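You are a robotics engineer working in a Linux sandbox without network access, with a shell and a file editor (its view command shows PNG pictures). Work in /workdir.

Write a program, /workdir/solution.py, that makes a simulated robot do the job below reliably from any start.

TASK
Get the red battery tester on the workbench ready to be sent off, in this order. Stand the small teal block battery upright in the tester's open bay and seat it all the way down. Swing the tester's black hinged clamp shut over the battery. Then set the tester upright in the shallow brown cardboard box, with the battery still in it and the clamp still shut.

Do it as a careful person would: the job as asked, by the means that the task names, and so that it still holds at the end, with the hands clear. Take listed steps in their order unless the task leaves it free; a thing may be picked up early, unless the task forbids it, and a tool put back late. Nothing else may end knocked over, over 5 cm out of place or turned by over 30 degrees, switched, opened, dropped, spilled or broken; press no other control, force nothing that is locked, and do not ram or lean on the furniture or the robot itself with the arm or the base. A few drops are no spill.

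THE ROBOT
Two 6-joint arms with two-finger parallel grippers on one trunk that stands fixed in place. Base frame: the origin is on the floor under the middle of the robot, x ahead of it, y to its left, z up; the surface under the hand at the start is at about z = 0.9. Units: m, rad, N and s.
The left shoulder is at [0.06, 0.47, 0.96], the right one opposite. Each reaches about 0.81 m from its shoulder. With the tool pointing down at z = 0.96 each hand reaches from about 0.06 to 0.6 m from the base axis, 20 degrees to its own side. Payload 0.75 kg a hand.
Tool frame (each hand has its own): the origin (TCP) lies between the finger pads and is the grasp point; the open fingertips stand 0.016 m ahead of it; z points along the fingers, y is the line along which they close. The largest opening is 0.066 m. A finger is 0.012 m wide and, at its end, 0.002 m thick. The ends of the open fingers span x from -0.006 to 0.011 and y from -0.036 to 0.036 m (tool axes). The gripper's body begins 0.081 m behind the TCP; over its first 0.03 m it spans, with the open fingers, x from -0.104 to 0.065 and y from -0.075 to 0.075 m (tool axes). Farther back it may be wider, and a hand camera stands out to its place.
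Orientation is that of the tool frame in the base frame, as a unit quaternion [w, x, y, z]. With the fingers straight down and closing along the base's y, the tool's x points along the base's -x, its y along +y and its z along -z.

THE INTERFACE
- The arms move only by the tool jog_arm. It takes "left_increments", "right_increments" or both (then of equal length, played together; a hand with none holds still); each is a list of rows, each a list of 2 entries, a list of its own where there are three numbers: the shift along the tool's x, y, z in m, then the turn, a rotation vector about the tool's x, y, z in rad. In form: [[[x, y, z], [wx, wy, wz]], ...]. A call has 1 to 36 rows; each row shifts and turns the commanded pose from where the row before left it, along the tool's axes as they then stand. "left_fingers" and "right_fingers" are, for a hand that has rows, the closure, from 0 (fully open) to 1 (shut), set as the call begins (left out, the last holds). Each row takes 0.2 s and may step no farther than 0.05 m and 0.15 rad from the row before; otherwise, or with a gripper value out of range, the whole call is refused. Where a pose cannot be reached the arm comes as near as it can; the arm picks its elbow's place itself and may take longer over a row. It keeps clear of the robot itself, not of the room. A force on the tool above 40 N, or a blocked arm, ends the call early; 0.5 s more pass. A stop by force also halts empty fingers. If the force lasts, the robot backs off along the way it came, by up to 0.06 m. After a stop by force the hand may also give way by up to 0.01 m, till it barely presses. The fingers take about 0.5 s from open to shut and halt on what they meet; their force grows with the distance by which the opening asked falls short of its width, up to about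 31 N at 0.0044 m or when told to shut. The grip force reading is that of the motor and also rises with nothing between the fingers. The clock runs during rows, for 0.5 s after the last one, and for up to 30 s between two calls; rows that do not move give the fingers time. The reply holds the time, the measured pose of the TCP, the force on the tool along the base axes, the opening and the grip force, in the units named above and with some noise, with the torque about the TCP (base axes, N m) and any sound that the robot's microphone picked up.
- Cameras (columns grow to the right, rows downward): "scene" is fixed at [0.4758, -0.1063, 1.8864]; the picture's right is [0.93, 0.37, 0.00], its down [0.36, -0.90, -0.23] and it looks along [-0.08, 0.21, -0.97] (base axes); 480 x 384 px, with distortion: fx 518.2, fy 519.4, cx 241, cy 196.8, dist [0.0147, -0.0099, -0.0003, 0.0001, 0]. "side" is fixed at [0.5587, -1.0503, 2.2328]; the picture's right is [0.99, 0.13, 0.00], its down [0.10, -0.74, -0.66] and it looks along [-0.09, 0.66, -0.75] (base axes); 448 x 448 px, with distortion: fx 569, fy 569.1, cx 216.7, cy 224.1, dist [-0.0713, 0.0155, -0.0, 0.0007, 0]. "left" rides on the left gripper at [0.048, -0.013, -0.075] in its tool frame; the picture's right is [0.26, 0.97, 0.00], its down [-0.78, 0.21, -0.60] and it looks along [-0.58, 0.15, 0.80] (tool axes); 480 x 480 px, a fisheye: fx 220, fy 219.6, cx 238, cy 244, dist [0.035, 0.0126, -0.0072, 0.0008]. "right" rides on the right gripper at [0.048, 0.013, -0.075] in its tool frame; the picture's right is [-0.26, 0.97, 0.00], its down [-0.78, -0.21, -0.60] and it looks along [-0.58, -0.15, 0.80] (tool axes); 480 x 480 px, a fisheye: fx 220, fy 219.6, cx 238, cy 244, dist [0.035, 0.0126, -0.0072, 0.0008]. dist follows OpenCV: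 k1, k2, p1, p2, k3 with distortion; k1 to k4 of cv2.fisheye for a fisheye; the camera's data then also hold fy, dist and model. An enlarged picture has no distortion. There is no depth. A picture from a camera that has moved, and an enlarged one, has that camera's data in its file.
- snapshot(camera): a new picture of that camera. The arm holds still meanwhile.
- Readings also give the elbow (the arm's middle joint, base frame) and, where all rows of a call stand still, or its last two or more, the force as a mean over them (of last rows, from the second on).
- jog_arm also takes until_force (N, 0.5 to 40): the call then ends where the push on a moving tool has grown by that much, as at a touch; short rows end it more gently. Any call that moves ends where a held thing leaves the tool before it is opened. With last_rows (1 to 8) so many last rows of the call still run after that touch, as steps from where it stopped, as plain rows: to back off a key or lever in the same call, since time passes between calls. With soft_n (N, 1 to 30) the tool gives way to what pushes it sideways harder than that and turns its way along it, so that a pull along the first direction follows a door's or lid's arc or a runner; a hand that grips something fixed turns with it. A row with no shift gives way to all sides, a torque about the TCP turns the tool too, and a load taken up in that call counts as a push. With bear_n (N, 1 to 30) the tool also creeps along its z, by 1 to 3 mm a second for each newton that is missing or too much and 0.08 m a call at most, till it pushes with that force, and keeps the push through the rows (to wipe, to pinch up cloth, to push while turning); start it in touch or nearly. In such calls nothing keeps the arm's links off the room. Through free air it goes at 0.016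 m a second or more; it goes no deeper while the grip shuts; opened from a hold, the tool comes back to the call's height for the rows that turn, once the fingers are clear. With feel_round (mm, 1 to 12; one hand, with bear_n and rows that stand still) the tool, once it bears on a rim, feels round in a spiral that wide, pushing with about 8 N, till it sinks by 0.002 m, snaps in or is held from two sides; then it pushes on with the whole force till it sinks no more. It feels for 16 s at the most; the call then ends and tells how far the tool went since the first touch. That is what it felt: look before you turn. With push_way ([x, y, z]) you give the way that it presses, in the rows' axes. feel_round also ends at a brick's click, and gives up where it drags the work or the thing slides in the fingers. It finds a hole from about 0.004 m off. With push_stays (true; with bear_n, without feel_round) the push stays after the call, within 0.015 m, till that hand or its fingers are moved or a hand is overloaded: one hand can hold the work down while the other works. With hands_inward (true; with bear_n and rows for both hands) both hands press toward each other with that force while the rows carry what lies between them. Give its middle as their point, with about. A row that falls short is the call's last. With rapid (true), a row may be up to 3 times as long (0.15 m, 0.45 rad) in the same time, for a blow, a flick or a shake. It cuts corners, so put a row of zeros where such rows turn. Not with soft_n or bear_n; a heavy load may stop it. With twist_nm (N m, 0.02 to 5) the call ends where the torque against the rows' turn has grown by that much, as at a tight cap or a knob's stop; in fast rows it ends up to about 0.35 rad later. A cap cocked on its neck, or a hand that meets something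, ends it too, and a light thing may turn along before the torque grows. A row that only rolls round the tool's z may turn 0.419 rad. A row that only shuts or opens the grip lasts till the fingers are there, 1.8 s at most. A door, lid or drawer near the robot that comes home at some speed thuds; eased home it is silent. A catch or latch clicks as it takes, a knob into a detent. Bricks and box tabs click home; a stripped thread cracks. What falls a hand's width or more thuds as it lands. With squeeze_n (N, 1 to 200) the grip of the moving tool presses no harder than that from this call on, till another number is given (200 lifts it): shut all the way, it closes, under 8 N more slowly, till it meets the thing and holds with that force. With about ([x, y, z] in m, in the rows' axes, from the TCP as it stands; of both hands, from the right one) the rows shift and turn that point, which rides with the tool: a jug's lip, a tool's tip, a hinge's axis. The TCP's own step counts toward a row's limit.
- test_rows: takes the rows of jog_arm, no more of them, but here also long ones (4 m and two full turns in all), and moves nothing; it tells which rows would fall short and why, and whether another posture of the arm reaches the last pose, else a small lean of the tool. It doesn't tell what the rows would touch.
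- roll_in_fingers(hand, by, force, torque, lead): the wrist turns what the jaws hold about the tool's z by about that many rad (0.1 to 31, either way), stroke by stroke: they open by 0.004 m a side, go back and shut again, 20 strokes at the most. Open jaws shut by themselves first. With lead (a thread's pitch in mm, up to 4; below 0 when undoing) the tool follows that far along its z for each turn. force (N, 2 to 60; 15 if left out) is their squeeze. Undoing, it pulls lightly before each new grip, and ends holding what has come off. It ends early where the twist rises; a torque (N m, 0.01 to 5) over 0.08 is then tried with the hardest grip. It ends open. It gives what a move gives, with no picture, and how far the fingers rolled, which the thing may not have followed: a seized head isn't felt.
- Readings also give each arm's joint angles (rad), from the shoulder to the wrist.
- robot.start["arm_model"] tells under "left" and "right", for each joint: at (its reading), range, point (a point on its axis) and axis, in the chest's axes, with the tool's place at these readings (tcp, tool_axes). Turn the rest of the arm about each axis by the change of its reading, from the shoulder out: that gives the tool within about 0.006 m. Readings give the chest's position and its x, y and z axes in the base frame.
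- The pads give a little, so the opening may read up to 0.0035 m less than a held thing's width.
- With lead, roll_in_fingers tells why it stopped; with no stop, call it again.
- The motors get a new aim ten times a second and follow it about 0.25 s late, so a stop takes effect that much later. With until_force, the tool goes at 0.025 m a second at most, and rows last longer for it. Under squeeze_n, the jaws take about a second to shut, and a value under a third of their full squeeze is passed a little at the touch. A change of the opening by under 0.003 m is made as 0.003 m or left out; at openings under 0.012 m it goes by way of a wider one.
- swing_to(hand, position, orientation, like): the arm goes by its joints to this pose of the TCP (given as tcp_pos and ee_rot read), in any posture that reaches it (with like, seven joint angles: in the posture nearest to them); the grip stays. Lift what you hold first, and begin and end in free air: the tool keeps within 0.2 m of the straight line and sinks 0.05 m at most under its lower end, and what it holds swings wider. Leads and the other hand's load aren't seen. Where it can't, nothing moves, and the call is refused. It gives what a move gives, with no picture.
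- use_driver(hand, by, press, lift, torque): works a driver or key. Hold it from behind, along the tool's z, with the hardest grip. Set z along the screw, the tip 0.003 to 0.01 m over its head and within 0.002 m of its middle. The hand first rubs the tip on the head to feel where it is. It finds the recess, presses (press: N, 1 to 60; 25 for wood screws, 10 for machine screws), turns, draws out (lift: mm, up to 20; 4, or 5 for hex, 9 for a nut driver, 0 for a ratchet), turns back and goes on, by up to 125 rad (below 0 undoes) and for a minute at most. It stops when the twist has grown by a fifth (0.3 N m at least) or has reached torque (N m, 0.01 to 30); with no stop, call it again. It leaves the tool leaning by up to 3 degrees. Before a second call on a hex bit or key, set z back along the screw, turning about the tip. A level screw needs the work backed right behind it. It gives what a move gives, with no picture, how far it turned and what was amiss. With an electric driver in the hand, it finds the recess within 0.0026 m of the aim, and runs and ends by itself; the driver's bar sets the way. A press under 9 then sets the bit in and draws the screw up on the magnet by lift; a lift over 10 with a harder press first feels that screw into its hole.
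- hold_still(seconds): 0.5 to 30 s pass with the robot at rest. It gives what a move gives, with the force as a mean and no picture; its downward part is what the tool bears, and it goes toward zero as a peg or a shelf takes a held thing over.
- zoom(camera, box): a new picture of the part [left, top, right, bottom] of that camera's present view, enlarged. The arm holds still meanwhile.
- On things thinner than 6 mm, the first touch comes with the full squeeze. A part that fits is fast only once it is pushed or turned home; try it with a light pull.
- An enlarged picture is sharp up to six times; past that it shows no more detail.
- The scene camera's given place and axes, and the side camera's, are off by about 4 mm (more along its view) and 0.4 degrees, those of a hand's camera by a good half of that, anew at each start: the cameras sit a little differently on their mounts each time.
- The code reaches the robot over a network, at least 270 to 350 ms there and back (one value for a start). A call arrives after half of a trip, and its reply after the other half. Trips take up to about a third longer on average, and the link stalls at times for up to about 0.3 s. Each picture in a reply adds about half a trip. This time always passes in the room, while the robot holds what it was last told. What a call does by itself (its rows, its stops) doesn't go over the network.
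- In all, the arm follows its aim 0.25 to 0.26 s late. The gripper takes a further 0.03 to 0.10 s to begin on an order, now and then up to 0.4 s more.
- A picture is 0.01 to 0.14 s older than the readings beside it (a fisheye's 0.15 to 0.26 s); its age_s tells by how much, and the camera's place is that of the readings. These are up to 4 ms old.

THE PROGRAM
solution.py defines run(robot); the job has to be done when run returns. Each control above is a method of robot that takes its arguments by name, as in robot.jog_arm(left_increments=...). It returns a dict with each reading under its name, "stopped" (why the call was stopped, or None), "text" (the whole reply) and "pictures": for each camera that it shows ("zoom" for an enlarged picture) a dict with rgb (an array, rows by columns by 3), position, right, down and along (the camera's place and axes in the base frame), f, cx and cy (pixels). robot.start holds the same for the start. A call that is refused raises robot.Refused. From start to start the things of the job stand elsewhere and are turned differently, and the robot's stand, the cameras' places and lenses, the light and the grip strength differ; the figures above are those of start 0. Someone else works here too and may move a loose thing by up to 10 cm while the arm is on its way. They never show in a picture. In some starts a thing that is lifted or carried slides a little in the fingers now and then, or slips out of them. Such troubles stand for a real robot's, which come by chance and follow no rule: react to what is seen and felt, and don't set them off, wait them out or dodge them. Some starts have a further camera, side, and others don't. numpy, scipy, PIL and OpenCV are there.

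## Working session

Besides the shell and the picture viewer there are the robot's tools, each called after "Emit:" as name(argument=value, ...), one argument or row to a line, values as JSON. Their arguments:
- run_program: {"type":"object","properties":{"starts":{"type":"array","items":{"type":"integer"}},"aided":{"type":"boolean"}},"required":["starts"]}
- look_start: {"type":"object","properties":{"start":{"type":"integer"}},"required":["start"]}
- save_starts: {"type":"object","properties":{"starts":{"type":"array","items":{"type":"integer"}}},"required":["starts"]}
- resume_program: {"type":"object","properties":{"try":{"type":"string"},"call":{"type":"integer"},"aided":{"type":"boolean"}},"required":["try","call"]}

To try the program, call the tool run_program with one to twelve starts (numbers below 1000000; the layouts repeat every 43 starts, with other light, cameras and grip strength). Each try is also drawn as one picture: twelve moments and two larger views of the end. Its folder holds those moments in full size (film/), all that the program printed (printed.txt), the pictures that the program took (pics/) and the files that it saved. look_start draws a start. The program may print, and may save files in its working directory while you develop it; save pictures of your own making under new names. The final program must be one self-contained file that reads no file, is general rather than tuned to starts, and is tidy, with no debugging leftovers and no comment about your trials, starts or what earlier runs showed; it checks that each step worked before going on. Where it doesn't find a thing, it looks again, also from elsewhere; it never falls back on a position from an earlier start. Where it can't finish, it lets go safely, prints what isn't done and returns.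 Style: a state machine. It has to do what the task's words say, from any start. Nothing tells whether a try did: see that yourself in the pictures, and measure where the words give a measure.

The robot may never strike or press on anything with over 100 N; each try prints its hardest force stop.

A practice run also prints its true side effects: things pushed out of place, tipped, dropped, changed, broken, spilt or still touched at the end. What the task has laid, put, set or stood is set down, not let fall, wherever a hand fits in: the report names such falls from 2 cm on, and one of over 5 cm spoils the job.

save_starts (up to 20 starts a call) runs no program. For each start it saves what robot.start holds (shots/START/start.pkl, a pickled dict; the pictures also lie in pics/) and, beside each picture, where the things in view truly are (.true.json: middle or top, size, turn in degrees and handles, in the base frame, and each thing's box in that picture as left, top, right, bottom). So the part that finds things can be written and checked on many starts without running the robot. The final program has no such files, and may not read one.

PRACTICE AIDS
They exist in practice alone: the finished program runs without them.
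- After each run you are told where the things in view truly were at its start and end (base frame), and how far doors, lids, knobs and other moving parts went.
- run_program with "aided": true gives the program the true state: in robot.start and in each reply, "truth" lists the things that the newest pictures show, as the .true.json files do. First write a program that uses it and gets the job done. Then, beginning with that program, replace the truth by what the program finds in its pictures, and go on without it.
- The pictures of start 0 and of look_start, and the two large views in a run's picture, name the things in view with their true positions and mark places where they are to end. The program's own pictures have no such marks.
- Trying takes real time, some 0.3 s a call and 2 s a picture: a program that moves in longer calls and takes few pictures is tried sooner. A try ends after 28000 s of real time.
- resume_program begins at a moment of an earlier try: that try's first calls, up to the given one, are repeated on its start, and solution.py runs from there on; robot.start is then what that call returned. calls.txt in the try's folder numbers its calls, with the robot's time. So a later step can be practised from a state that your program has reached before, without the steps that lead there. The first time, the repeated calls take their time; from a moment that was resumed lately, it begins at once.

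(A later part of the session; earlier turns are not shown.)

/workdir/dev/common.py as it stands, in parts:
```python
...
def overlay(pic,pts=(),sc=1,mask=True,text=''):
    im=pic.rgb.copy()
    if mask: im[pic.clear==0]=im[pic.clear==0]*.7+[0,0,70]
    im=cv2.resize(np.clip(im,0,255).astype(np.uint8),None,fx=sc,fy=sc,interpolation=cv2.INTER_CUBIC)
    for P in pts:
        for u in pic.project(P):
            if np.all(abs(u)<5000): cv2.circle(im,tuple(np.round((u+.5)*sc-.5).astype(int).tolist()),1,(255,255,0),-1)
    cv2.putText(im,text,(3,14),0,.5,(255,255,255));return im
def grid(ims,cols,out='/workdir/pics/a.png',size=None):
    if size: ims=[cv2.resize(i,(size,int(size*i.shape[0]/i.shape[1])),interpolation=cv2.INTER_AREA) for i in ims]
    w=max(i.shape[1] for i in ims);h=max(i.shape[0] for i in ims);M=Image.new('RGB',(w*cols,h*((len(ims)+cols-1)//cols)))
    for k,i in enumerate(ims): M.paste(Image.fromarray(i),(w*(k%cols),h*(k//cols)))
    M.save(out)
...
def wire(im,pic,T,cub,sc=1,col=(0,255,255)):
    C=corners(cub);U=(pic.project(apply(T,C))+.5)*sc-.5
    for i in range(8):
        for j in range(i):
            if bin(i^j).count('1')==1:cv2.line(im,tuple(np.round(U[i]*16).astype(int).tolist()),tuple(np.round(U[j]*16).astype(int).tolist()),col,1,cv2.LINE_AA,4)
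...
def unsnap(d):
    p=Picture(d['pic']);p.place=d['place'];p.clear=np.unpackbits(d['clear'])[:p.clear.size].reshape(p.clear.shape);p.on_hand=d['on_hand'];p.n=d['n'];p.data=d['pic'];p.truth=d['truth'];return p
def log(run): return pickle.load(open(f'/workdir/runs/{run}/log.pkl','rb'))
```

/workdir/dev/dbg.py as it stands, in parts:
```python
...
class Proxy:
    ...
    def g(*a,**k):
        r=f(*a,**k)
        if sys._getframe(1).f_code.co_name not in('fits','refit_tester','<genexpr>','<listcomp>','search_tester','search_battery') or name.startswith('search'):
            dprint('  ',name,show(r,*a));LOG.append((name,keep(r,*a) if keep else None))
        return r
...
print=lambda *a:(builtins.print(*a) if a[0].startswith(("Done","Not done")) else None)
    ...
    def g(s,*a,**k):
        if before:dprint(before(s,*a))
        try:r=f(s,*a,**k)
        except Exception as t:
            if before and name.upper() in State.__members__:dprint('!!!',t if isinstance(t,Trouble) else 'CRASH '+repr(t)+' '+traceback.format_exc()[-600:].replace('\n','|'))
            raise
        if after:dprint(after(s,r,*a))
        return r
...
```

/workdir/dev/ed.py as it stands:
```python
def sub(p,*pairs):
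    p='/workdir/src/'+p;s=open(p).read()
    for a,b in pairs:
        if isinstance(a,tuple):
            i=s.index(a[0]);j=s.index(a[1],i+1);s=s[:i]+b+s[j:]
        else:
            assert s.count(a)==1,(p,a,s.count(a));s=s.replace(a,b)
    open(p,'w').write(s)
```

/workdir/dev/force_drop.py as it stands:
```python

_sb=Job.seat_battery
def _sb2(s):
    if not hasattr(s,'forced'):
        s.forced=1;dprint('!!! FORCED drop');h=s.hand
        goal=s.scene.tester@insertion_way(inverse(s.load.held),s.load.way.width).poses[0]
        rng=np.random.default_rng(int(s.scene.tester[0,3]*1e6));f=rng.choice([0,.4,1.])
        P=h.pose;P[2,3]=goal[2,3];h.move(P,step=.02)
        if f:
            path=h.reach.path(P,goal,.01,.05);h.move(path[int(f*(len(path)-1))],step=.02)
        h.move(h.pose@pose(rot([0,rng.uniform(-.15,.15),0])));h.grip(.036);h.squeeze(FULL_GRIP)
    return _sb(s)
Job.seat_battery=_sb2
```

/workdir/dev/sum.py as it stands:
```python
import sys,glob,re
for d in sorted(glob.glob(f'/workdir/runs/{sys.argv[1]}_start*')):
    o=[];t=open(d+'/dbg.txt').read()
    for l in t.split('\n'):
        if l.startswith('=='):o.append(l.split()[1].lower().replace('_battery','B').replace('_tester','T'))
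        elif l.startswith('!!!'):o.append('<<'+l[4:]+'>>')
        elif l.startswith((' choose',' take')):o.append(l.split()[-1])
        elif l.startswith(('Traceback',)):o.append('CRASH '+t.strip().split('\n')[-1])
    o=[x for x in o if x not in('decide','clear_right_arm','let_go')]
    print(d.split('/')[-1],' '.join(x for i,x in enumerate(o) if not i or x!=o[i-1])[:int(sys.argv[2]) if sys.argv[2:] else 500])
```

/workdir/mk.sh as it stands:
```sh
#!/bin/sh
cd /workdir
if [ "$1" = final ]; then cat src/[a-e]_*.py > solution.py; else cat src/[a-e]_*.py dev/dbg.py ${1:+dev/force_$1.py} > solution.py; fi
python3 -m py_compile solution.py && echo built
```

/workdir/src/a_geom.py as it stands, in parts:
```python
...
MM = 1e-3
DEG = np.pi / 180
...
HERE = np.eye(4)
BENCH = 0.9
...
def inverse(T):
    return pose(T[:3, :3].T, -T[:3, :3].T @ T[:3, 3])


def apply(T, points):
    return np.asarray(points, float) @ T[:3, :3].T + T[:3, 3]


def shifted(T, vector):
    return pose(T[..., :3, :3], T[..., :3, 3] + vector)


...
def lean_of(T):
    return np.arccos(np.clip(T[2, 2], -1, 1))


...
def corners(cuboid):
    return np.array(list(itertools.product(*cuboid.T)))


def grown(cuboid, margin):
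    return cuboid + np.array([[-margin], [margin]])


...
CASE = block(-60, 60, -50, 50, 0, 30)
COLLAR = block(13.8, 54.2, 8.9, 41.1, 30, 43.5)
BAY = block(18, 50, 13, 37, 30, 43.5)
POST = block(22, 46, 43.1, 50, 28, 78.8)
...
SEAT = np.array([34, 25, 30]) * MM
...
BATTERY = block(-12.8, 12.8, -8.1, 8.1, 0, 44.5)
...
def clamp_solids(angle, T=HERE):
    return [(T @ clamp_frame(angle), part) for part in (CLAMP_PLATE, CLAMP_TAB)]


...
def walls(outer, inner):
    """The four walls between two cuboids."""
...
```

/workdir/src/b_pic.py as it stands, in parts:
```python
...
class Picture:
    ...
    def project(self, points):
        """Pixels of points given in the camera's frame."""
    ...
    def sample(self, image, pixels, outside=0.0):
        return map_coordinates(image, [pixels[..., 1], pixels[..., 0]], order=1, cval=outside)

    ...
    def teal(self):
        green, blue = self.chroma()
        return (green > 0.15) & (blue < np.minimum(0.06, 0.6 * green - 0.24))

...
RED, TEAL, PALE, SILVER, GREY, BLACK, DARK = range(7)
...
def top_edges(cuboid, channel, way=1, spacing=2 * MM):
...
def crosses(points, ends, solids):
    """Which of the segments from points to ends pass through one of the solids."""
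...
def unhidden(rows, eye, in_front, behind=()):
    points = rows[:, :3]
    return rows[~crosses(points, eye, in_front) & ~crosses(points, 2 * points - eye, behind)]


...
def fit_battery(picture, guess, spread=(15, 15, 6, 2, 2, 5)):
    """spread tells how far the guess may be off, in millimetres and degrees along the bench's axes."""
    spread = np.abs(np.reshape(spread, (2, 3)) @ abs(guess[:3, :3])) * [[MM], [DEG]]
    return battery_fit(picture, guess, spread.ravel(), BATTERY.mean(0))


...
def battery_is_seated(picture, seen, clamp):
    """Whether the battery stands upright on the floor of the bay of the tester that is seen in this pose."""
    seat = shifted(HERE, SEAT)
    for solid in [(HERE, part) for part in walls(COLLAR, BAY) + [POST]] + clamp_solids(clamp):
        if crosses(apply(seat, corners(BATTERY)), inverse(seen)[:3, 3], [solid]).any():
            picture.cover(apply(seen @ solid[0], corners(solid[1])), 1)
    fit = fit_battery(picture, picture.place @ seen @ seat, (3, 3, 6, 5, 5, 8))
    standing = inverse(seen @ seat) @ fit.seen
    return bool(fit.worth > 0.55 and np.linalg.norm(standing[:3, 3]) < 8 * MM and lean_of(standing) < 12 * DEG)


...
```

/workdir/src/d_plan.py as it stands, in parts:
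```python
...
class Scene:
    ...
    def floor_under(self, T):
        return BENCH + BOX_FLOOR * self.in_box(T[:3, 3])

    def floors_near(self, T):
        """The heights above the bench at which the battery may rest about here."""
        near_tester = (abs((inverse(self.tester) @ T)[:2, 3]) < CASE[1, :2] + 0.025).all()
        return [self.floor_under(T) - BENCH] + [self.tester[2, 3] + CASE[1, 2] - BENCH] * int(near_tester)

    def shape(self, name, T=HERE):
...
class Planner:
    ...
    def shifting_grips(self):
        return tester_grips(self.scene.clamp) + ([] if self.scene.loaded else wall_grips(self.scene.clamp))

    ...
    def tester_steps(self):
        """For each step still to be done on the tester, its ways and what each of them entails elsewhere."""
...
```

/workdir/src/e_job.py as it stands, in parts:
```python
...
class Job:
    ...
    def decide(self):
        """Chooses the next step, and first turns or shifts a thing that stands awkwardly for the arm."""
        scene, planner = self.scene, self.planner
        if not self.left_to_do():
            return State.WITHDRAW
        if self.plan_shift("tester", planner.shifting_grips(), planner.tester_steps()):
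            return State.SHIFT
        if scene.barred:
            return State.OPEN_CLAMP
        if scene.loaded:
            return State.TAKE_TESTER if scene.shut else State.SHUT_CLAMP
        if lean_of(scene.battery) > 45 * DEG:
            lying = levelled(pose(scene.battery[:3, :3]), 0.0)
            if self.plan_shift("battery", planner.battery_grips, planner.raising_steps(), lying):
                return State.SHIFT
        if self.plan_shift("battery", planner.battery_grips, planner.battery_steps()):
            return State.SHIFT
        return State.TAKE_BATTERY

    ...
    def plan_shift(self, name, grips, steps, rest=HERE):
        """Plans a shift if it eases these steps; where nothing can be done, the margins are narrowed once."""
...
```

View /workdir/runs/026_start36/film.png

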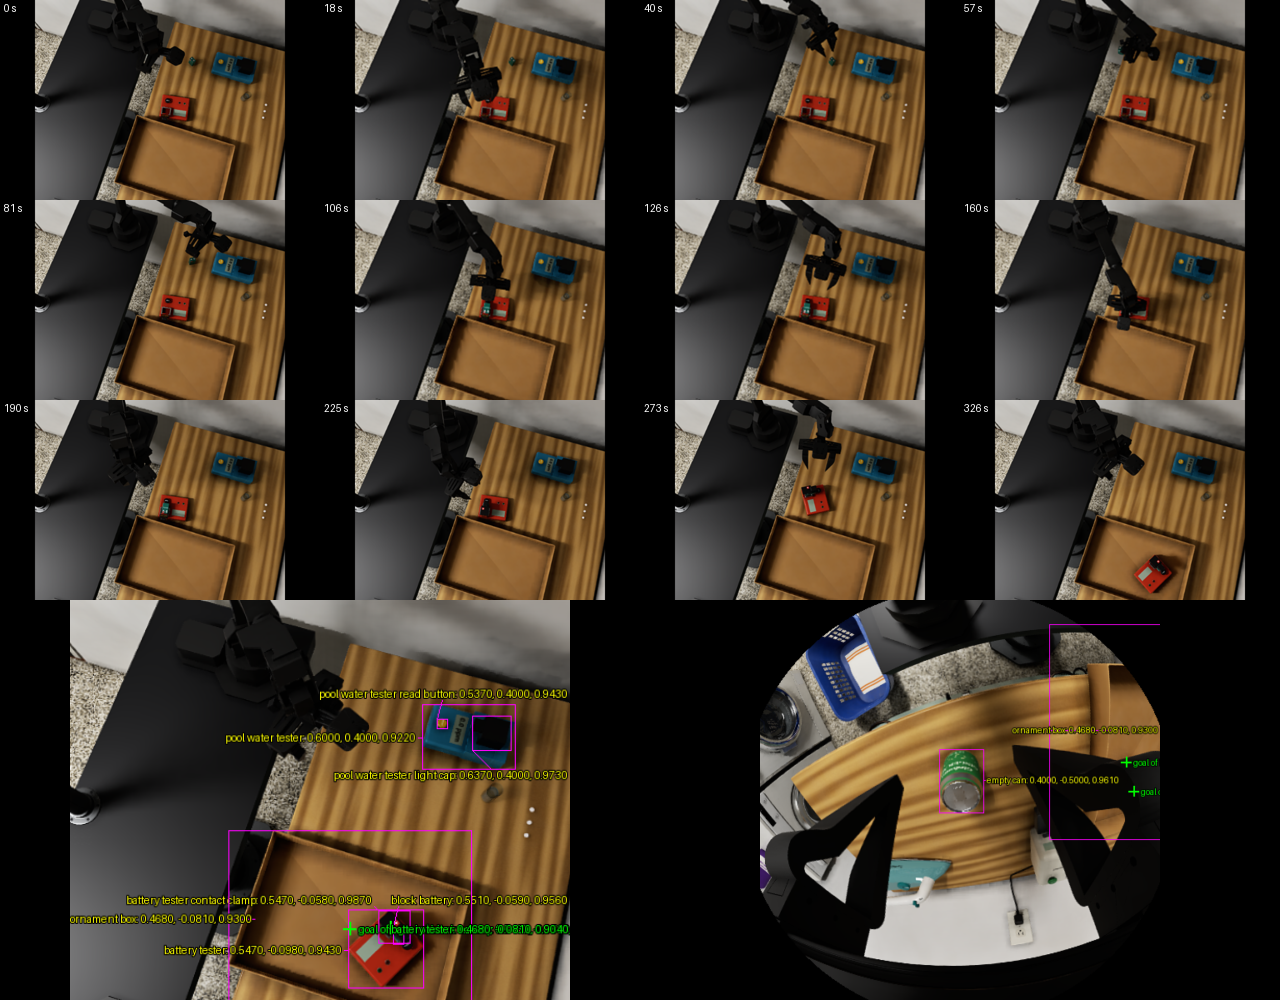

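```bash
cd /workdir/dev; grep -n "fit_battery\|search_battery" ../runs/026_start36/dbg.txt | cut -c1-100; cat > v27.py <<'E'
from common import *
ims=[]
for a in sys.argv[1:]:
    for k,d in log(a):
        if k in('fit_battery','search_battery'):
            p=unsnap(d['p']);seen=d['seen']
            im=overlay(p,text=f"{a} {k} {p.n}");wire(im,p,seen,BATTERY);ims.append(im)
grid(ims,5,size=320)
E
python3 v27.py 026_start36 026_start34 026_start37; grep -n "search_battery\|marked\|best_fit\|!!!\|^== \(SHIFT\|TAKE_B\)\| take\| put" ../runs/026_start34/dbg.txt | cut -c1-140 | head -40
```

```text
19:   search_battery #13 0.90 0.57 57 (411,374,3.6 y148 l0.7)
53:   search_battery #38 0.88 0.46 46 (410,376,1.0 y30 l0.7)
95:   fit_battery #64 0.84 0.43 28 (358,122,22.2 y-170 l11.3)
100:   search_battery #69 0.92 0.82 82 (364,147,55.9 y6 l92.1)
151:   fit_battery #103 0.59 0.65 11 (358,117,27.0 y-170 l2.2)
19:   search_battery #13 0.99 1.00 44 (522,172,-0.4 y-166 l0.8)
20:   marked_way_round (522,172,-0.4 y-166 l0.8) 0.47
25:== TAKE_BATTERY T(586,301,0.0 y-97 l0.0) B(522,172,0.0 y-166 l0.0) cl115 loadedFalse dq[-0 0 -0 -1 -1 0] off[0 -0 -0]
27: take battery h90t25
30:   best_fit #19 0.99 1.00 86 (521,173,2.0 y-166 l1.0)
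33:   best_fit #22 0.99 0.98 84 (521,173,-0.9 y-166 l0.7)
43:!!! FORCED drop
51:!!! the battery has slipped out of the fingers
71:   search_battery #49 0.98 0.95 95 (505,228,9.3 y14 l89.8)
72:   marked_way_round (516,185,9.4 y-166 l90.2) 1.08
77:== SHIFT T(586,300,0.0 y-97 l0.0) B(516,185,8.1 y-166 l90.0) cl115 loadedFalse dq[-0 0 -0 -1 -1 0] off[0 -0 0]
78: take battery h90t-90
81:   best_fit #55 0.98 0.90 69 (516,185,9.9 y-166 l90.2)
83:   best_fit #57 0.00 0.00 0 (516,185,8.1 y-166 l90.0)
84:!!! the battery is not seen where it was
104:   search_battery #71 0.95 0.84 84 (436,277,10.9 y15 l90.5)
105:   marked_way_round (448,234,10.5 y-165 l89.5) 0.98
110:== SHIFT T(586,300,0.0 y-97 l0.0) B(448,234,8.1 y-165 l90.0) cl115 loadedFalse dq[-0 0 -0 -1 -1 0] off[0 0 -0]
111: take battery h-90t50
114:   best_fit #77 0.98 0.94 72 (448,234,9.4 y-165 l90.3)
116:   best_fit #79 0.96 0.84 84 (448,234,8.1 y-165 l90.7)
125: put (448,294,0.0 y180 l0.0)
139:   search_battery #97 0.89 0.50 46 (447,294,4.0 y179 l0.7)
140:   marked_way_round (447,294,4.0 y179 l0.7) 0.76
142:== TAKE_BATTERY T(586,300,0.0 y-97 l0.0) B(448,294,0.0 y179 l0.0) cl115 loadedFalse dq[-0 0 -0 -1 -1 0] off[0 0 -1]
144: take battery h90t30
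147:   best_fit #100 1.00 1.00 87 (450,294,0.8 y180 l1.1)
149:   best_fit #102 0.99 0.96 82 (450,294,-0.1 y180 l1.0)
161:!!! the arm stopped short (stopped in row 4 (left hand): the held thing left the tool; the commanded pose is now the measured one)
181:   search_battery #124 0.99 1.00 38 (449,298,5.2 y-0 l0.0)
182:   marked_way_round (449,298,5.2 y180 l0.0) 0.75
187:== TAKE_BATTERY T(586,300,0.0 y-97 l0.0) B(449,298,0.0 y180 l0.0) cl115 loadedFalse dq[0 0 -0 -1 -1 0] off[1 1 0]
189: take battery h90t20
192:   best_fit #130 0.99 1.00 89 (450,298,1.6 y179 l0.8)
194:   best_fit #132 1.00 1.00 86 (450,298,-0.0 y180 l0.9)
268:== SHIFT T(587,299,0.0 y-97 l0.0) BNone cl0 loadedTrue dq[0 -0 0 -1 -1 1] off[2 1 1]
269: take tester h90t15
278:   best_fit #186 0.90 0.90 158 (586,302,-0.2 y-97 l0.8)
282:   best_fit #189 0.88 0.88 160 (587,302,16.2 y-97 l1.0)
284: put (527,269,0.0 y150 l0.0)
```

View /workdir/pics/a.png

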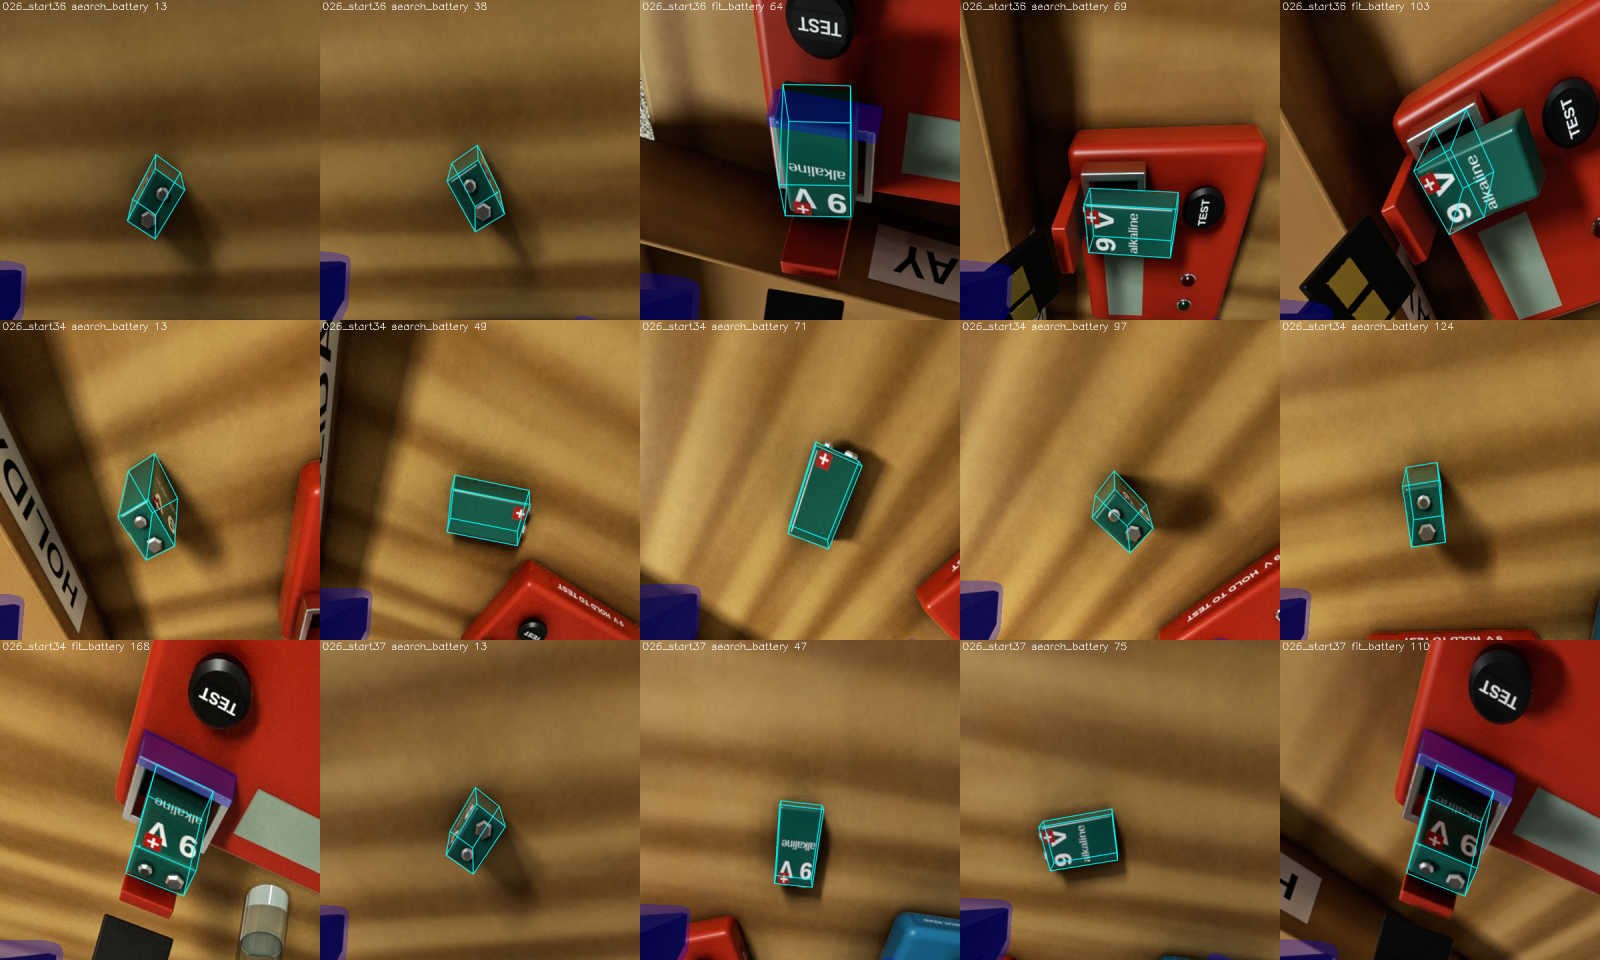

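```bash
cd /workdir/dev; cat > /tmp/e.py <<'E'
from ed import sub
sub('b_pic.py',
('''    seat = shifted(HERE, SEAT)
    for solid in [(HERE, part) for part in walls(COLLAR, BAY) + [POST]] + clamp_solids(clamp):
        if crosses(apply(seat, corners(BATTERY)), inverse(seen)[:3, 3], [solid]).any():
''','''    seat, eye = shifted(HERE, SEAT), inverse(seen)[:3, 3]
    rim = unhidden(top_edges(COLLAR, SILVER)[:, :3], eye, [(seat, grown(BATTERY, 4 * MM))])
    if picture.sample(picture.teal.astype(float), picture.project(apply(seen, rim))).sum() > 0.15 * len(rim):
        return False
    for solid in [(HERE, part) for part in walls(COLLAR, BAY) + [POST]] + clamp_solids(clamp):
        if crosses(apply(seat, corners(BATTERY)), eye, [solid]).any():
'''),('fit.worth > 0.55 and np.linalg.norm(standing','fit.worth > 0.62 and np.linalg.norm(standing'))
sub('d_plan.py',
('''        near_tester = (abs((inverse(self.tester) @ T)[:2, 3]) < CASE[1, :2] + 0.025).all()
        return [self.floor_under(T) - BENCH] + [self.tester[2, 3] + CASE[1, 2] - BENCH] * int(near_tester)
''','''        spot = (inverse(self.tester) @ T)[:2, 3]
        tops = [self.tester[2, 3] + part[1, 2] for part in (CASE, COLLAR)
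                if (abs(spot - part.mean(0)[:2]) < np.ptp(part, axis=0)[:2] / 2 + 0.025).all()]
        return np.array([self.floor_under(T)] + tops) - BENCH

    @property
    def battery_on_tester(self):
        return not self.loaded and apply(self.battery, BATTERY.mean(0))[2] > self.tester[2, 3] + CASE[1, 2]
'''))
sub('e_job.py',('''        if self.plan_shift("tester", planner.shifting_grips(), planner.tester_steps()):''',
'''        if not scene.battery_on_tester and self.plan_shift("tester", planner.shifting_grips(), planner.tester_steps()):'''))
E
python3 - < /tmp/e.py
cat > t17.py <<'E'
from common import *
for f in sorted(glob.glob('/workdir/runs/02[2-6]*/log.pkl')):
    run=f.split('/')[-2]
    for k,d in log(run):
        if k=='fit_battery' and len(d['args'])==2:
            p=unsnap(d['p']);seen=inverse(p.place)@d['args'][0]@shifted(HERE,-SEAT);eye=inverse(seen)[:3,3]
            rim=unhidden(top_edges(COLLAR,SILVER)[:,:3],eye,[(shifted(HERE,SEAT),grown(BATTERY,4*MM))])
            t=p.sample(p.teal.astype(float),p.project(apply(seen,rim)));g=fit_battery(p,*d['args']);s=inverse(seen@shifted(HERE,SEAT))@g.seen
            print(run[1:].replace('start',''),f"{len(rim)} {t.mean():.2f} w{g.worth:.2f} {np.linalg.norm(s[:3,3])*1e3:.0f} {lean_of(s)/DEG:.0f}",end=' | ')
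E
python3 t17.py
```

```text
22_12 40 0.00 w0.84 2 0 | 22_13 43 0.00 w0.99 2 2 | 22_15 39 0.00 w0.94 2 1 | 22_16 40 0.00 w0.92 2 1 | 23_17 43 0.00 w0.94 4 3 | 23_18 44 0.00 w0.96 2 1 | 23_19 48 0.00 w0.98 3 1 | 23_20 40 0.00 w0.95 1 0 | 23_22 43 0.00 w0.99 3 1 | 23_23 43 0.00 w0.94 6 0 | 23_24 53 0.00 w0.89 3 3 | 23_25 40 0.00 w0.96 1 1 | 24_2 40 0.00 w0.82 2 1 | 24_28 43 0.00 w0.93 2 2 | 24_28 40 0.00 w0.95 2 1 | 24_38 39 0.00 w0.96 1 1 | 25_19 41 0.00 w0.95 1 2 | 25_26 40 0.00 w0.86 3 0 | 25_27 43 0.00 w0.93 3 1 | 25_29 40 0.00 w0.97 2 1 | 25_30 40 0.00 w0.87 1 1 | 25_31 41 0.00 w0.98 4 1 | 25_32 39 0.00 w0.97 1 1 | 25_33 41 0.00 w0.99 2 1 | 26_34 43 0.00 w0.96 3 1 | 26_36 41 0.34 w0.84 12 11 | 26_36 39 0.44 w0.59 4 2 | 26_37 43 0.00 w0.87 4 2 | 26_6 38 0.00 w0.89 3 1 | 
```

```bash
cd /workdir; sed -i 's/fit.worth > 0.62 and np.linalg.norm(standing/fit.worth > 0.68 and np.linalg.norm(standing/' src/b_pic.py; sed -i 's/f=rng.choice(\[0,.4,1.\])/f=rng.choice([.9,1.,1.])/' dev/force_drop.py; ./mk.sh drop
```

```text
built
```

Emit:
run_program(
  starts=[36,39,40,41],
  aided=true,
)

```text
start 36: the program ran to its end; ended at 410 s after 214 calls; force stops 0; side effects: none; picture: runs/027_start36/film.png
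truly, at the start (base frame, m): block battery middle [0.414, 0.372, 0.924], turned 149.0 degrees; battery tester bay top [0.369, 0.114, 0.93], turned 98.0 degrees; battery tester contact clamp middle [0.375, 0.075, 1.016], turned to 115.0 degrees (shut 0.0, open 115.0); battery tester middle [0.399, 0.144, 0.939], turned -172.0 degrees; ornament box top [0.468, -0.081, 0.904], turned 180.0 degrees; empty can middle [0.4, -0.5, 0.961], turned -90.0 degrees; battery tester test button middle [0.362, 0.161, 0.938], slid to -0.0 (shut 0.0, open 0.004); pool water tester read button middle [0.537, 0.4, 0.943], slid to -0.0 (shut 0.0, open 0.004); ornament box middle [0.468, -0.081, 0.93], turned 180.0 degrees; pool water tester middle [0.6, 0.4, 0.922], turned -90.0 degrees; pool water tester light cap middle [0.637, 0.4, 0.973], turned to -0.0 degrees (shut 0.0, open 110.0)
truly, at the end (base frame, m): block battery middle [0.537, -0.053, 0.958], turned 59.0 degrees; battery tester bay top [0.539, -0.054, 0.934], turned -31.0 degrees; battery tester contact clamp middle [0.543, -0.056, 0.988], turned to 1.3 degrees (shut 0.0, open 115.0); battery tester middle [0.543, -0.096, 0.943], turned 59.0 degrees; ornament box top [0.468, -0.081, 0.904], turned 180.0 degrees; empty can middle [0.4, -0.5, 0.961], turned -90.0 degrees; pool water tester read button middle [0.537, 0.4, 0.943], slid to -0.0 (shut 0.0, open 0.004); ornament box middle [0.468, -0.081, 0.93], turned 180.0 degrees; pool water tester light cap middle [0.637, 0.4, 0.973], turned to -0.0 degrees (shut 0.0, open 110.0); pool water tester middle [0.6, 0.4, 0.922], turned -90.0 degrees; battery tester test button middle [0.58, -0.078, 0.942], slid to -0.0 (shut 0.0, open 0.004)
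truly, parts that move: battery tester contact clamp turns from 0 (shut) to 115 (open) degrees: 115 at the start, 1.3 to 115 on the way, 1.3 at the end; battery tester test button slides from 0 (shut) to 4 (open) mm: -0 at the start, -0 to -0 on the way, -0 at the end; pool water tester read button slides from 0 (shut) to 4 (open) mm: -0 at the start, -0 to -0 on the way, -0 at the end; pool water tester light cap turns from 0 (shut) to 110 (open) degrees: -0 at the start, -0 to -0 on the way, -0 at the end; battery drawer slides from 0 (shut) to 400 (open) mm: 0 at the start, 0 to 0 on the way, 0 at the end; pool test drawer slides from 0 (shut) to 400 (open) mm: 0 at the start, 0 to 0 on the way, 0 at the end; date label printer power switch turns from 0 (shut) to 36 (open) degrees: -0 at the start, -0 to -0 on the way, -0 at the end; date label printer print button slides from 0 (shut) to 4 (open) mm: -0 at the start, -0 to -0 on the way, -0 at the end
Done.

start 39: the program ran to its end; ended at 370 s after 211 calls; force stops 0; side effects: none; picture: runs/027_start39/film.png
truly, at the start (base frame, m): block battery middle [0.548, 0.267, 0.924], turned 45.0 degrees; battery tester bay top [0.59, 0.104, 0.93], turned -140.0 degrees; battery tester contact clamp middle [0.621, 0.13, 1.016], turned to 115.0 degrees (shut 0.0, open 115.0); battery tester middle [0.549, 0.114, 0.939], turned -50.0 degrees; ornament box top [0.529, -0.136, 0.904], turned -3.0 degrees; battery tester test button middle [0.554, 0.074, 0.938], slid to -0.0 (shut 0.0, open 0.004); ornament box middle [0.529, -0.136, 0.93], turned -3.0 degrees; pool water tester read button middle [0.587, 0.35, 0.943], slid to -0.0 (shut 0.0, open 0.004); pool water tester middle [0.65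, 0.35, 0.922], turned -90.0 degrees; pool water tester light cap middle [0.687, 0.35, 0.973], turned to -0.0 degrees (shut 0.0, open 110.0)
truly, at the end (base frame, m): block battery middle [0.393, 0.181, 0.913], turned -139.0 degrees; battery tester bay top [0.425, 0.132, 0.949], turned -106.0 degrees; battery tester contact clamp middle [0.42, 0.114, 0.999], turned to -0.0 degrees (shut 0.0, open 115.0); battery tester middle [0.385, 0.115, 0.951], turned -16.0 degrees; ornament box top [0.529, -0.136, 0.904], turned -3.0 degrees; empty can middle [0.45, -0.55, 0.961], turned -90.0 degrees; battery tester test button middle [0.412, 0.086, 0.944], slid to -0.0 (shut 0.0, open 0.004); pool water tester read button middle [0.587, 0.35, 0.943], slid to -0.0 (shut 0.0, open 0.004)
truly, parts that move: battery tester contact clamp turns from 0 (shut) to 115 (open) degrees: 115 at the start, -0 to 115 on the way, -0 at the end; battery tester test button slides from 0 (shut) to 4 (open) mm: -0 at the start, -0 to -0 on the way, -0 at the end; pool water tester read button slides from 0 (shut) to 4 (open) mm: -0 at the start, -0 to -0 on the way, -0 at the end; pool water tester light cap turns from 0 (shut) to 110 (open) degrees: -0 at the start, -0 to -0 on the way, -0 at the end; battery drawer slides from 0 (shut) to 400 (open) mm: 0 at the start, 0 to 0 on the way, 0 at the end; pool test drawer slides from 0 (shut) to 400 (open) mm: 0 at the start, 0 to 0 on the way, 0 at the end; bulb drawer slides from 0 (shut) to 400 (open) mm: 0 at the start, 0 to 0 on the way, 0 at the end
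Not done: seating the battery in the bay; setting the tester in the box

start 40: the program ran to its end; ended at 518 s after 273 calls; force stops 0; side effects: none; picture: runs/027_start40/film.png
truly, at the start (base frame, m): block battery middle [0.463, 0.317, 0.924], turned 18.0 degrees; battery tester bay top [0.608, 0.266, 0.93], turned 4.0 degrees; battery tester contact clamp middle [0.568, 0.263, 1.016], turned to 115.0 degrees (shut 0.0, open 115.0); battery tester middle [0.635, 0.234, 0.939], turned 94.0 degrees; ornament box top [0.497, -0.008, 0.904], turned 175.0 degrees; empty can middle [0.45, -0.5, 0.961], turned -90.0 degrees; pool water tester read button middle [0.587, 0.4, 0.943], slid to -0.0 (shut 0.0, open 0.004); battery tester test button middle [0.655, 0.269, 0.938], slid to -0.0 (shut 0.0, open 0.004); ornament box middle [0.497, -0.008, 0.93], turned 175.0 degrees; pool water tester middle [0.65, 0.4, 0.922], turned -90.0 degrees; pool water tester light cap middle [0.687, 0.4, 0.973], turned to -0.0 degrees (shut 0.0, open 110.0)
truly, at the end (base frame, m): block battery middle [0.423, -0.008, 0.958], turned 6.0 degrees; battery tester bay top [0.423, -0.009, 0.934], turned -85.0 degrees; battery tester contact clamp middle [0.424, -0.014, 0.988], turned to 1.1 degrees (shut 0.0, open 115.0); battery tester middle [0.392, -0.037, 0.943], turned 5.0 degrees; ornament box top [0.497, -0.008, 0.904], turned 175.0 degrees; empty can middle [0.45, -0.5, 0.961], turned -90.0 degrees; battery tester test button middle [0.428, -0.056, 0.942], slid to -0.0 (shut 0.0, open 0.004); ornament box middle [0.497, -0.008, 0.93], turned 175.0 degrees; pool water tester read button middle [0.587, 0.4, 0.943], slid to -0.0 (shut 0.0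, open 0.004)
truly, parts that move: battery tester contact clamp turns from 0 (shut) to 115 (open) degrees: 115 at the start, 1.1 to 115 on the way, 1.1 at the end; pool water tester read button slides from 0 (shut) to 4 (open) mm: -0 at the start, -0 to -0 on the way, -0 at the end; battery tester test button slides from 0 (shut) to 4 (open) mm: -0 at the start, -0 to -0 on the way, -0 at the end; pool water tester light cap turns from 0 (shut) to 110 (open) degrees: -0 at the start, -0 to -0 on the way, -0 at the end; battery drawer slides from 0 (shut) to 400 (open) mm: 0 at the start, 0 to 0 on the way, 0 at the end; bulb drawer slides from 0 (shut) to 400 (open) mm: 0 at the start, 0 to 0 on the way, 0 at the end; pool test drawer slides from 0 (shut) to 400 (open) mm: 0 at the start, 0 to 0 on the way, 0 at the end
Done.

start 41: the program ran to its end; ended at 354 s after 191 calls; force stops 0; side effects: none; picture: runs/027_start41/film.png
truly, at the start (base frame, m): block battery middle [0.488, 0.339, 0.924], turned 82.0 degrees; battery tester bay top [0.401, 0.086, 0.93], turned 95.0 degrees; battery tester contact clamp middle [0.404, 0.046, 1.016], turned to 115.0 degrees (shut 0.0, open 115.0); battery tester middle [0.433, 0.114, 0.939], turned -175.0 degrees; ornament box top [0.55, -0.1, 0.904], turned -180.0 degrees; battery tester test button middle [0.397, 0.133, 0.938], slid to -0.0 (shut 0.0, open 0.004); ornament box middle [0.55, -0.1, 0.93], turned -180.0 degrees; pool water tester read button middle [0.587, 0.4, 0.943], slid to -0.0 (shut 0.0, open 0.004)
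truly, at the end (base frame, m): block battery middle [0.482, -0.071, 0.958], turned 50.0 degrees; battery tester bay top [0.484, -0.07, 0.934], turned -39.0 degrees; battery tester contact clamp middle [0.488, -0.073, 0.988], turned to 1.2 degrees (shut 0.0, open 115.0); battery tester middle [0.483, -0.113, 0.943], turned 51.0 degrees; ornament box top [0.55, -0.1, 0.904], turned -180.0 degrees; empty can middle [0.45, -0.5, 0.961], turned -90.0 degrees; pool water tester read button middle [0.587, 0.4, 0.943], slid to -0.0 (shut 0.0, open 0.004); battery tester test button middle [0.521, -0.1, 0.942], slid to -0.0 (shut 0.0, open 0.004)
truly, parts that move: battery tester contact clamp turns from 0 (shut) to 115 (open) degrees: 115 at the start, 1.2 to 115 on the way, 1.2 at the end; battery tester test button slides from 0 (shut) to 4 (open) mm: -0 at the start, -0 to -0 on the way, -0 at the end; pool water tester read button slides from 0 (shut) to 4 (open) mm: -0 at the start, -0 to -0 on the way, -0 at the end; pool water tester light cap turns from 0 (shut) to 110 (open) degrees: -0 at the start, -0 to -0 on the way, -0 at the end; battery drawer slides from 0 (shut) to 400 (open) mm: 0 at the start, 0 to 0 on the way, 0 at the end; pool test drawer slides from 0 (shut) to 400 (open) mm: 0 at the start, 0 to 0 on the way, 0 at the end; date label printer power switch turns from 0 (shut) to 36 (open) degrees: -0 at the start, -0 to -0 on the way, -0 at the end; date label printer print button slides from 0 (shut) to 4 (open) mm: -0 at the start, -0 to -0 on the way, -0 at the end
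Done.
```

```bash
cd /workdir; python3 dev/sum.py 027 700; awk '/!!! the battery has slipped/{f=1} f{print}' runs/027_start39/dbg.txt | grep -v "search_tester\|clamp_angle\|search_box\|fit_tester" | head -60 | cut -c1-175
```

```text
027_start36 survey shift h-0t-30 takeB h90t25 <<FORCED drop>> seatB <<the battery has slipped out of the fingers>> survey <<the battery is hard to get at>> survey shift h-0t60 takeB h90t15 seatB inspect shut_clamp h180t30 inspect shift h90t-0 inspect takeT h-90t56P boxT inspect withdraw
027_start39 survey shift h-0t50 inspect shift h-0t20 takeB h90t15 <<FORCED drop>> seatB <<the battery has slipped out of the fingers>> survey shift h-90t48P <<the tester does not sit right in the fingers>> survey <<the tester is not seen standing where it was>> survey <<the tester is not seen standing where it was>> survey <<the tester is not seen standing where it was>> survey <<the tester is not seen standing where it was>> survey <<the tester is not seen standing where it was>> survey <<the tester is not seen standing where it was>> survey <<the tester is not seen standing where it was>> survey <<the tester is not seen standing where it was>> survey <<the tester is not seen standing where it was>> su
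027_start40 survey shift h-90t48P <<the tester has moved>> survey shift h-90t48P inspect shift h90t-30 takeB h90t15 <<FORCED drop>> seatB <<the battery has slipped out of the fingers>> survey shift h90t100 <<the arm stopped short (stopped in row 1 (left hand): the held thing left the tool; the commanded pose is now the measured one)>> survey shift h90t100 shift h90t50 takeB h90t15 seatB inspect shut_clamp h180t15 inspect takeT h-90t44P boxT inspect withdraw
027_start41 survey shift h-0t20 takeB h90t25 <<FORCED drop>> seatB <<the battery has slipped out of the fingers>> survey shift h90t60 takeB h90t25 seatB inspect shut_clamp h180t45 inspect shift h90t-0 inspect takeT h-90t52P boxT inspect withdraw
!!! the battery has slipped out of the fingers
== LET_GO T(401,168,0.0 y-1 l0.0) B(461,356,0.0 y46 l0.0) cl115 loadedFalse dq[1 0 0 -3 0 -2] off[2 -5 -1]
   .89 t155 n4 p[437 158 117] e[0 -1 -2] q[2 -10]5 s23 F4 op50/0 t[383 115 39]-16/0 a[393 181 13]163/90 cl-0  
== SURVEY T(401,168,0.0 y-1 l0.0) B(461,356,0.0 y46 l0.0) cl115 loadedFalse dq[1 0 0 -3 0 -2] off[2 -5 -1]
   .90 t158 n10 p[364 264 281] e[-1 3 1] q[25 0]4 s59 F8 op66/0 t[383 115 39]-16/0 a[393 181 13]163/90 cl-0  
   .92 t161 n8 p[363 262 279] e[-3 1 -1] q[14 -1]7 s76 F20 op66/0 t[383 115 39]-16/0 a[393 181 13]163/90 cl-0  
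   .96 t168 n8 p[361 121 200] e[-1 1 -3] q[-28 36]16 s57 F21 op66/0 t[383 115 39]-16/0 a[393 181 13]163/90 cl-0  
   .99 t174 n12 p[301 6 258] e[2 -3 -0] q[28 -8]8 s95 F20 op66/0 t[383 115 39]-16/0 a[393 181 13]163/90 cl-0  
   .101 t178 n10 p[406 175 162] e[0 -0 4] q[-15 6]4 s82 F17 op66/0 t[383 115 39]-16/0 a[393 181 13]163/90 cl-0  
   search_battery #102 0.91 0.72 72 (415,174,18.7 y153 l87.7)
   marked_way_round (415,174,18.7 y153 l87.7) 0.12
   .103 t183 n10 p[405 184 154] e[0 -1 -3] q[-10 9]7 s78 F11 op66/0 t[383 115 39]-16/0 a[393 181 13]163/90 cl-0  
   search_battery #104 0.99 0.98 42 (416,173,14.2 y-14 l90.1)
   marked_way_round (416,173,14.2 y166 l90.1) 0.30
   .105 t188 n19 p[400 171 158] e[1 1 1] q[-8 3]2 s81 F9 op66/0 t[383 115 39]-16/0 a[393 181 13]163/90 cl-0  
   search_battery #106 0.92 0.69 69 (416,175,17.1 y-142 l89.4)
   marked_way_round (373,187,17.6 y-142 l90.6) 0.00
   find_obstacles [750 228 20 50 60] [676 354 66 124 60] [726 226 14 26 84] [668 344 112 56 96] [638 330 78 42 132]
== DECIDE T(384,113,0.0 y-17 l0.0) B(373,187,12.8 y-142 l90.0) cl0 loadedFalse dq[1 0 0 -3 0 -2] off[3 -6 -0]
== SHIFT T(384,113,0.0 y-17 l0.0) B(373,187,12.8 y-142 l90.0) cl0 loadedFalse dq[1 0 0 -3 0 -2] off[3 -6 -0]
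 take tester h-90t48P
   .109 t195 n11 p[441 189 93] e[-1 -1 -1] q[-9 7]7 s134 F16 op46/0 t[383 115 39]-16/0 a[393 181 13]163/90 cl-0  
   .111 t199 n6 p[432 169 75] e[-2 0 -0] q[-8 -5]7 s142 F6 op46/0 t[383 115 39]-16/0 a[393 181 13]163/90 cl-0  
   .112 t200 n1 p[434 168 75] e[1 -0 -1] q[7 10]9 s141 F8 op46/0 t[383 115 39]-16/0 a[393 181 13]163/90 cl-0  
   .114 t204 n5 p[429 153 61] e[-1 1 -0] q[-7 -2]8 s144 F6 op46/0 t[383 115 39]-16/0 a[393 181 13]163/90 cl-0  
   .115 t205 n1 p[430 151 62] e[1 -1 1] q[-5 5]6 s142 F10 op46/0 t[383 115 39]-16/0 a[393 181 13]163/90 cl-0  
   .116 t208 n8 p[431 150 62] e[1 -1 1] q[-5 5]6 s142 F7 op24/21 t[385 114 39]-17/0 a[393 181 13]163/90 cl-0  
   best_fit #117 0.62 0.62 144 (384,110,0.2 y-17 l0.6)
   tip in load [34.2 41.8 48.7] turn [-1 -0 -0]
   .118 t210 n4 p[431 150 74] e[-0 0 -3] q[36 3]5 s136 F11 op24/22 t[384 115 51]-17/1 a[393 181 13]163/90 cl-0  
   best_fit #119 0.64 0.64 148 (383,111,11.8 y-17 l0.1)
   tip in load [34.1 42.0 48.6] turn [-1 -0 -0]
 put (504,143,0.0 y90 l0.0)
   .120 t214 n5 p[430 150 123] e[-0 -0 1] q[32 5]3 s119 F10 op24/21 t[389 121 62]-15/22 a[393 181 13]163/90 cl-0  
   best_fit #121 0.20 0.20 44 (376,108,71.4 y-15 l15.8)
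!!! the tester does not sit right in the fingers
== LET_GO T(382,111,0.0 y-16 l0.0) B(373,187,12.8 y-142 l90.0) cl0 loadedFalse dq[1 0 0 -3 1 -2] off[3 -5 0]
 lower (431,151,61.6 y73 l132.1)
   .122 t216 n2 p[429 153 119] e[-2 2 -1] q[-9 1]5 s123 F3 op24/21 t[387 123 58]-15/21 a[393 181 13]163/90 cl-0  
   .123 t218 n2 p[431 152 115] e[0 1 0] q[-9 10]8 s123 F16 op24/21 t[388 122 56]-15/21 a[393 181 13]163/90 cl-0  
   .124 t219 n2 p[431 150 113] e[1 -1 2] q[-12 3]5 s124 F7 op24/21 t[388 120 54]-15/20 a[393 181 13]163/90 cl-0  
   .125 t220 n2 p[431 150 109] e[0 -1 1] q[-11 -1]8 s124 F8 op24/21 t[386 119 53]-17/17 a[393 181 13]163/90 cl1  
   .126 t221 n2 p[431 150 107] e[1 -1 2] q[-8 -11]11 s125 F6 op24/21 t[386 118 52]-17/16 a[393 181 13]-124/90 cl2  
   .127 t222 n2 p[431 149 106] e[1 -2 3] q[0 -18]17 s126 F14 op24/21 t[386 116 52]-16/15 a[393 181 13]-104/90 cl2  
   .128 t224 n2 p[431 149 106] e[1 -1 3] q[-3 -20]24 s128 F20 op24/21 t[386 116 52]-16/15 a[393 181 13]-100/90 cl0  
   .129 t226 n4 p[430 153 98] e[-1 2 -5] q[-3 -2]7 s132 F2 op46/0 t[385 115 51]-16/15 a[393 181 13]-139/90 cl-0  
   .130 t228 n8 p[440 189 141] e[-0 0 -0] q[28 10]10 s116 F9 op46/0 t[385 115 51]-16/15 a[393 181 13]-139/90 cl-0  
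== SURVEY T(382,111,0.0 y-16 l0.0) B(373,187,12.8 y-142 l90.0) cl0 loadedFalse dq[1 0 0 -3 1 -2] off[3 -5 0]
   .131 t233 n22 p[244 148 283] e[-0 -1 4] q[-9 1]6 s58 F20 op66/0 t[385 115 51]-16/15 a[393 181 13]-139/90 cl-0  
   .133 t236 n8 p[242 150 281] e[-2 1 1] q[19 -8]11 s76 F20 op66/0 t[385 115 51]-16/15 a[393 181 13]-139/90 cl-0  
   .137 t243 n9 p[328 124 186] e[1 3 -3] q[-17 -0]5 s128 F6 op66/0 t[385 115 51]-16/15 a[393 181 13]-139/90 cl-0  
!!! the tester is not seen standing where it was
== LET_GO T(386,120,0.0 y-17 l0.0) BNone cl0 loadedFalse dq[1 0 0 -3 1 -2] off[3 -5 0]
== SURVEY T(386,120,0.0 y-17 l0.0) BNone cl0 loadedFalse dq[1 0 0 -3 1 -2] off[3 -5 0]
   .139 t246 n8 p[306 191 281] e[2 -1 1] q[-12 7]5 s58 F19 op66/0 t[385 115 51]-16/15 a[393 181 13]-139/90 cl-0  
   .141 t250 n8 p[303 192 281] e[-1 -0 1] q[22 -14]10 s75 F20 op66/0 t[385 115 51]-16/15 a[393 181 13]-139/90 cl-0  
   .145 t256 n6 p[370 136 199] e[-0 1 -4] q[-10 -7]12 s93 F4 op66/0 t[385 115 51]-16/15 a[393 181 13]-139/90 cl-0  
!!! the tester is not seen standing where it was
== LET_GO T(387,119,0.0 y-17 l0.0) BNone cl0 loadedFalse dq[1 0 0 -3 1 -2] off[3 -5 0]
== SURVEY T(387,119,0.0 y-17 l0.0) BNone cl0 loadedFalse dq[1 0 0 -3 1 -2] off[3 -5 0]
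```

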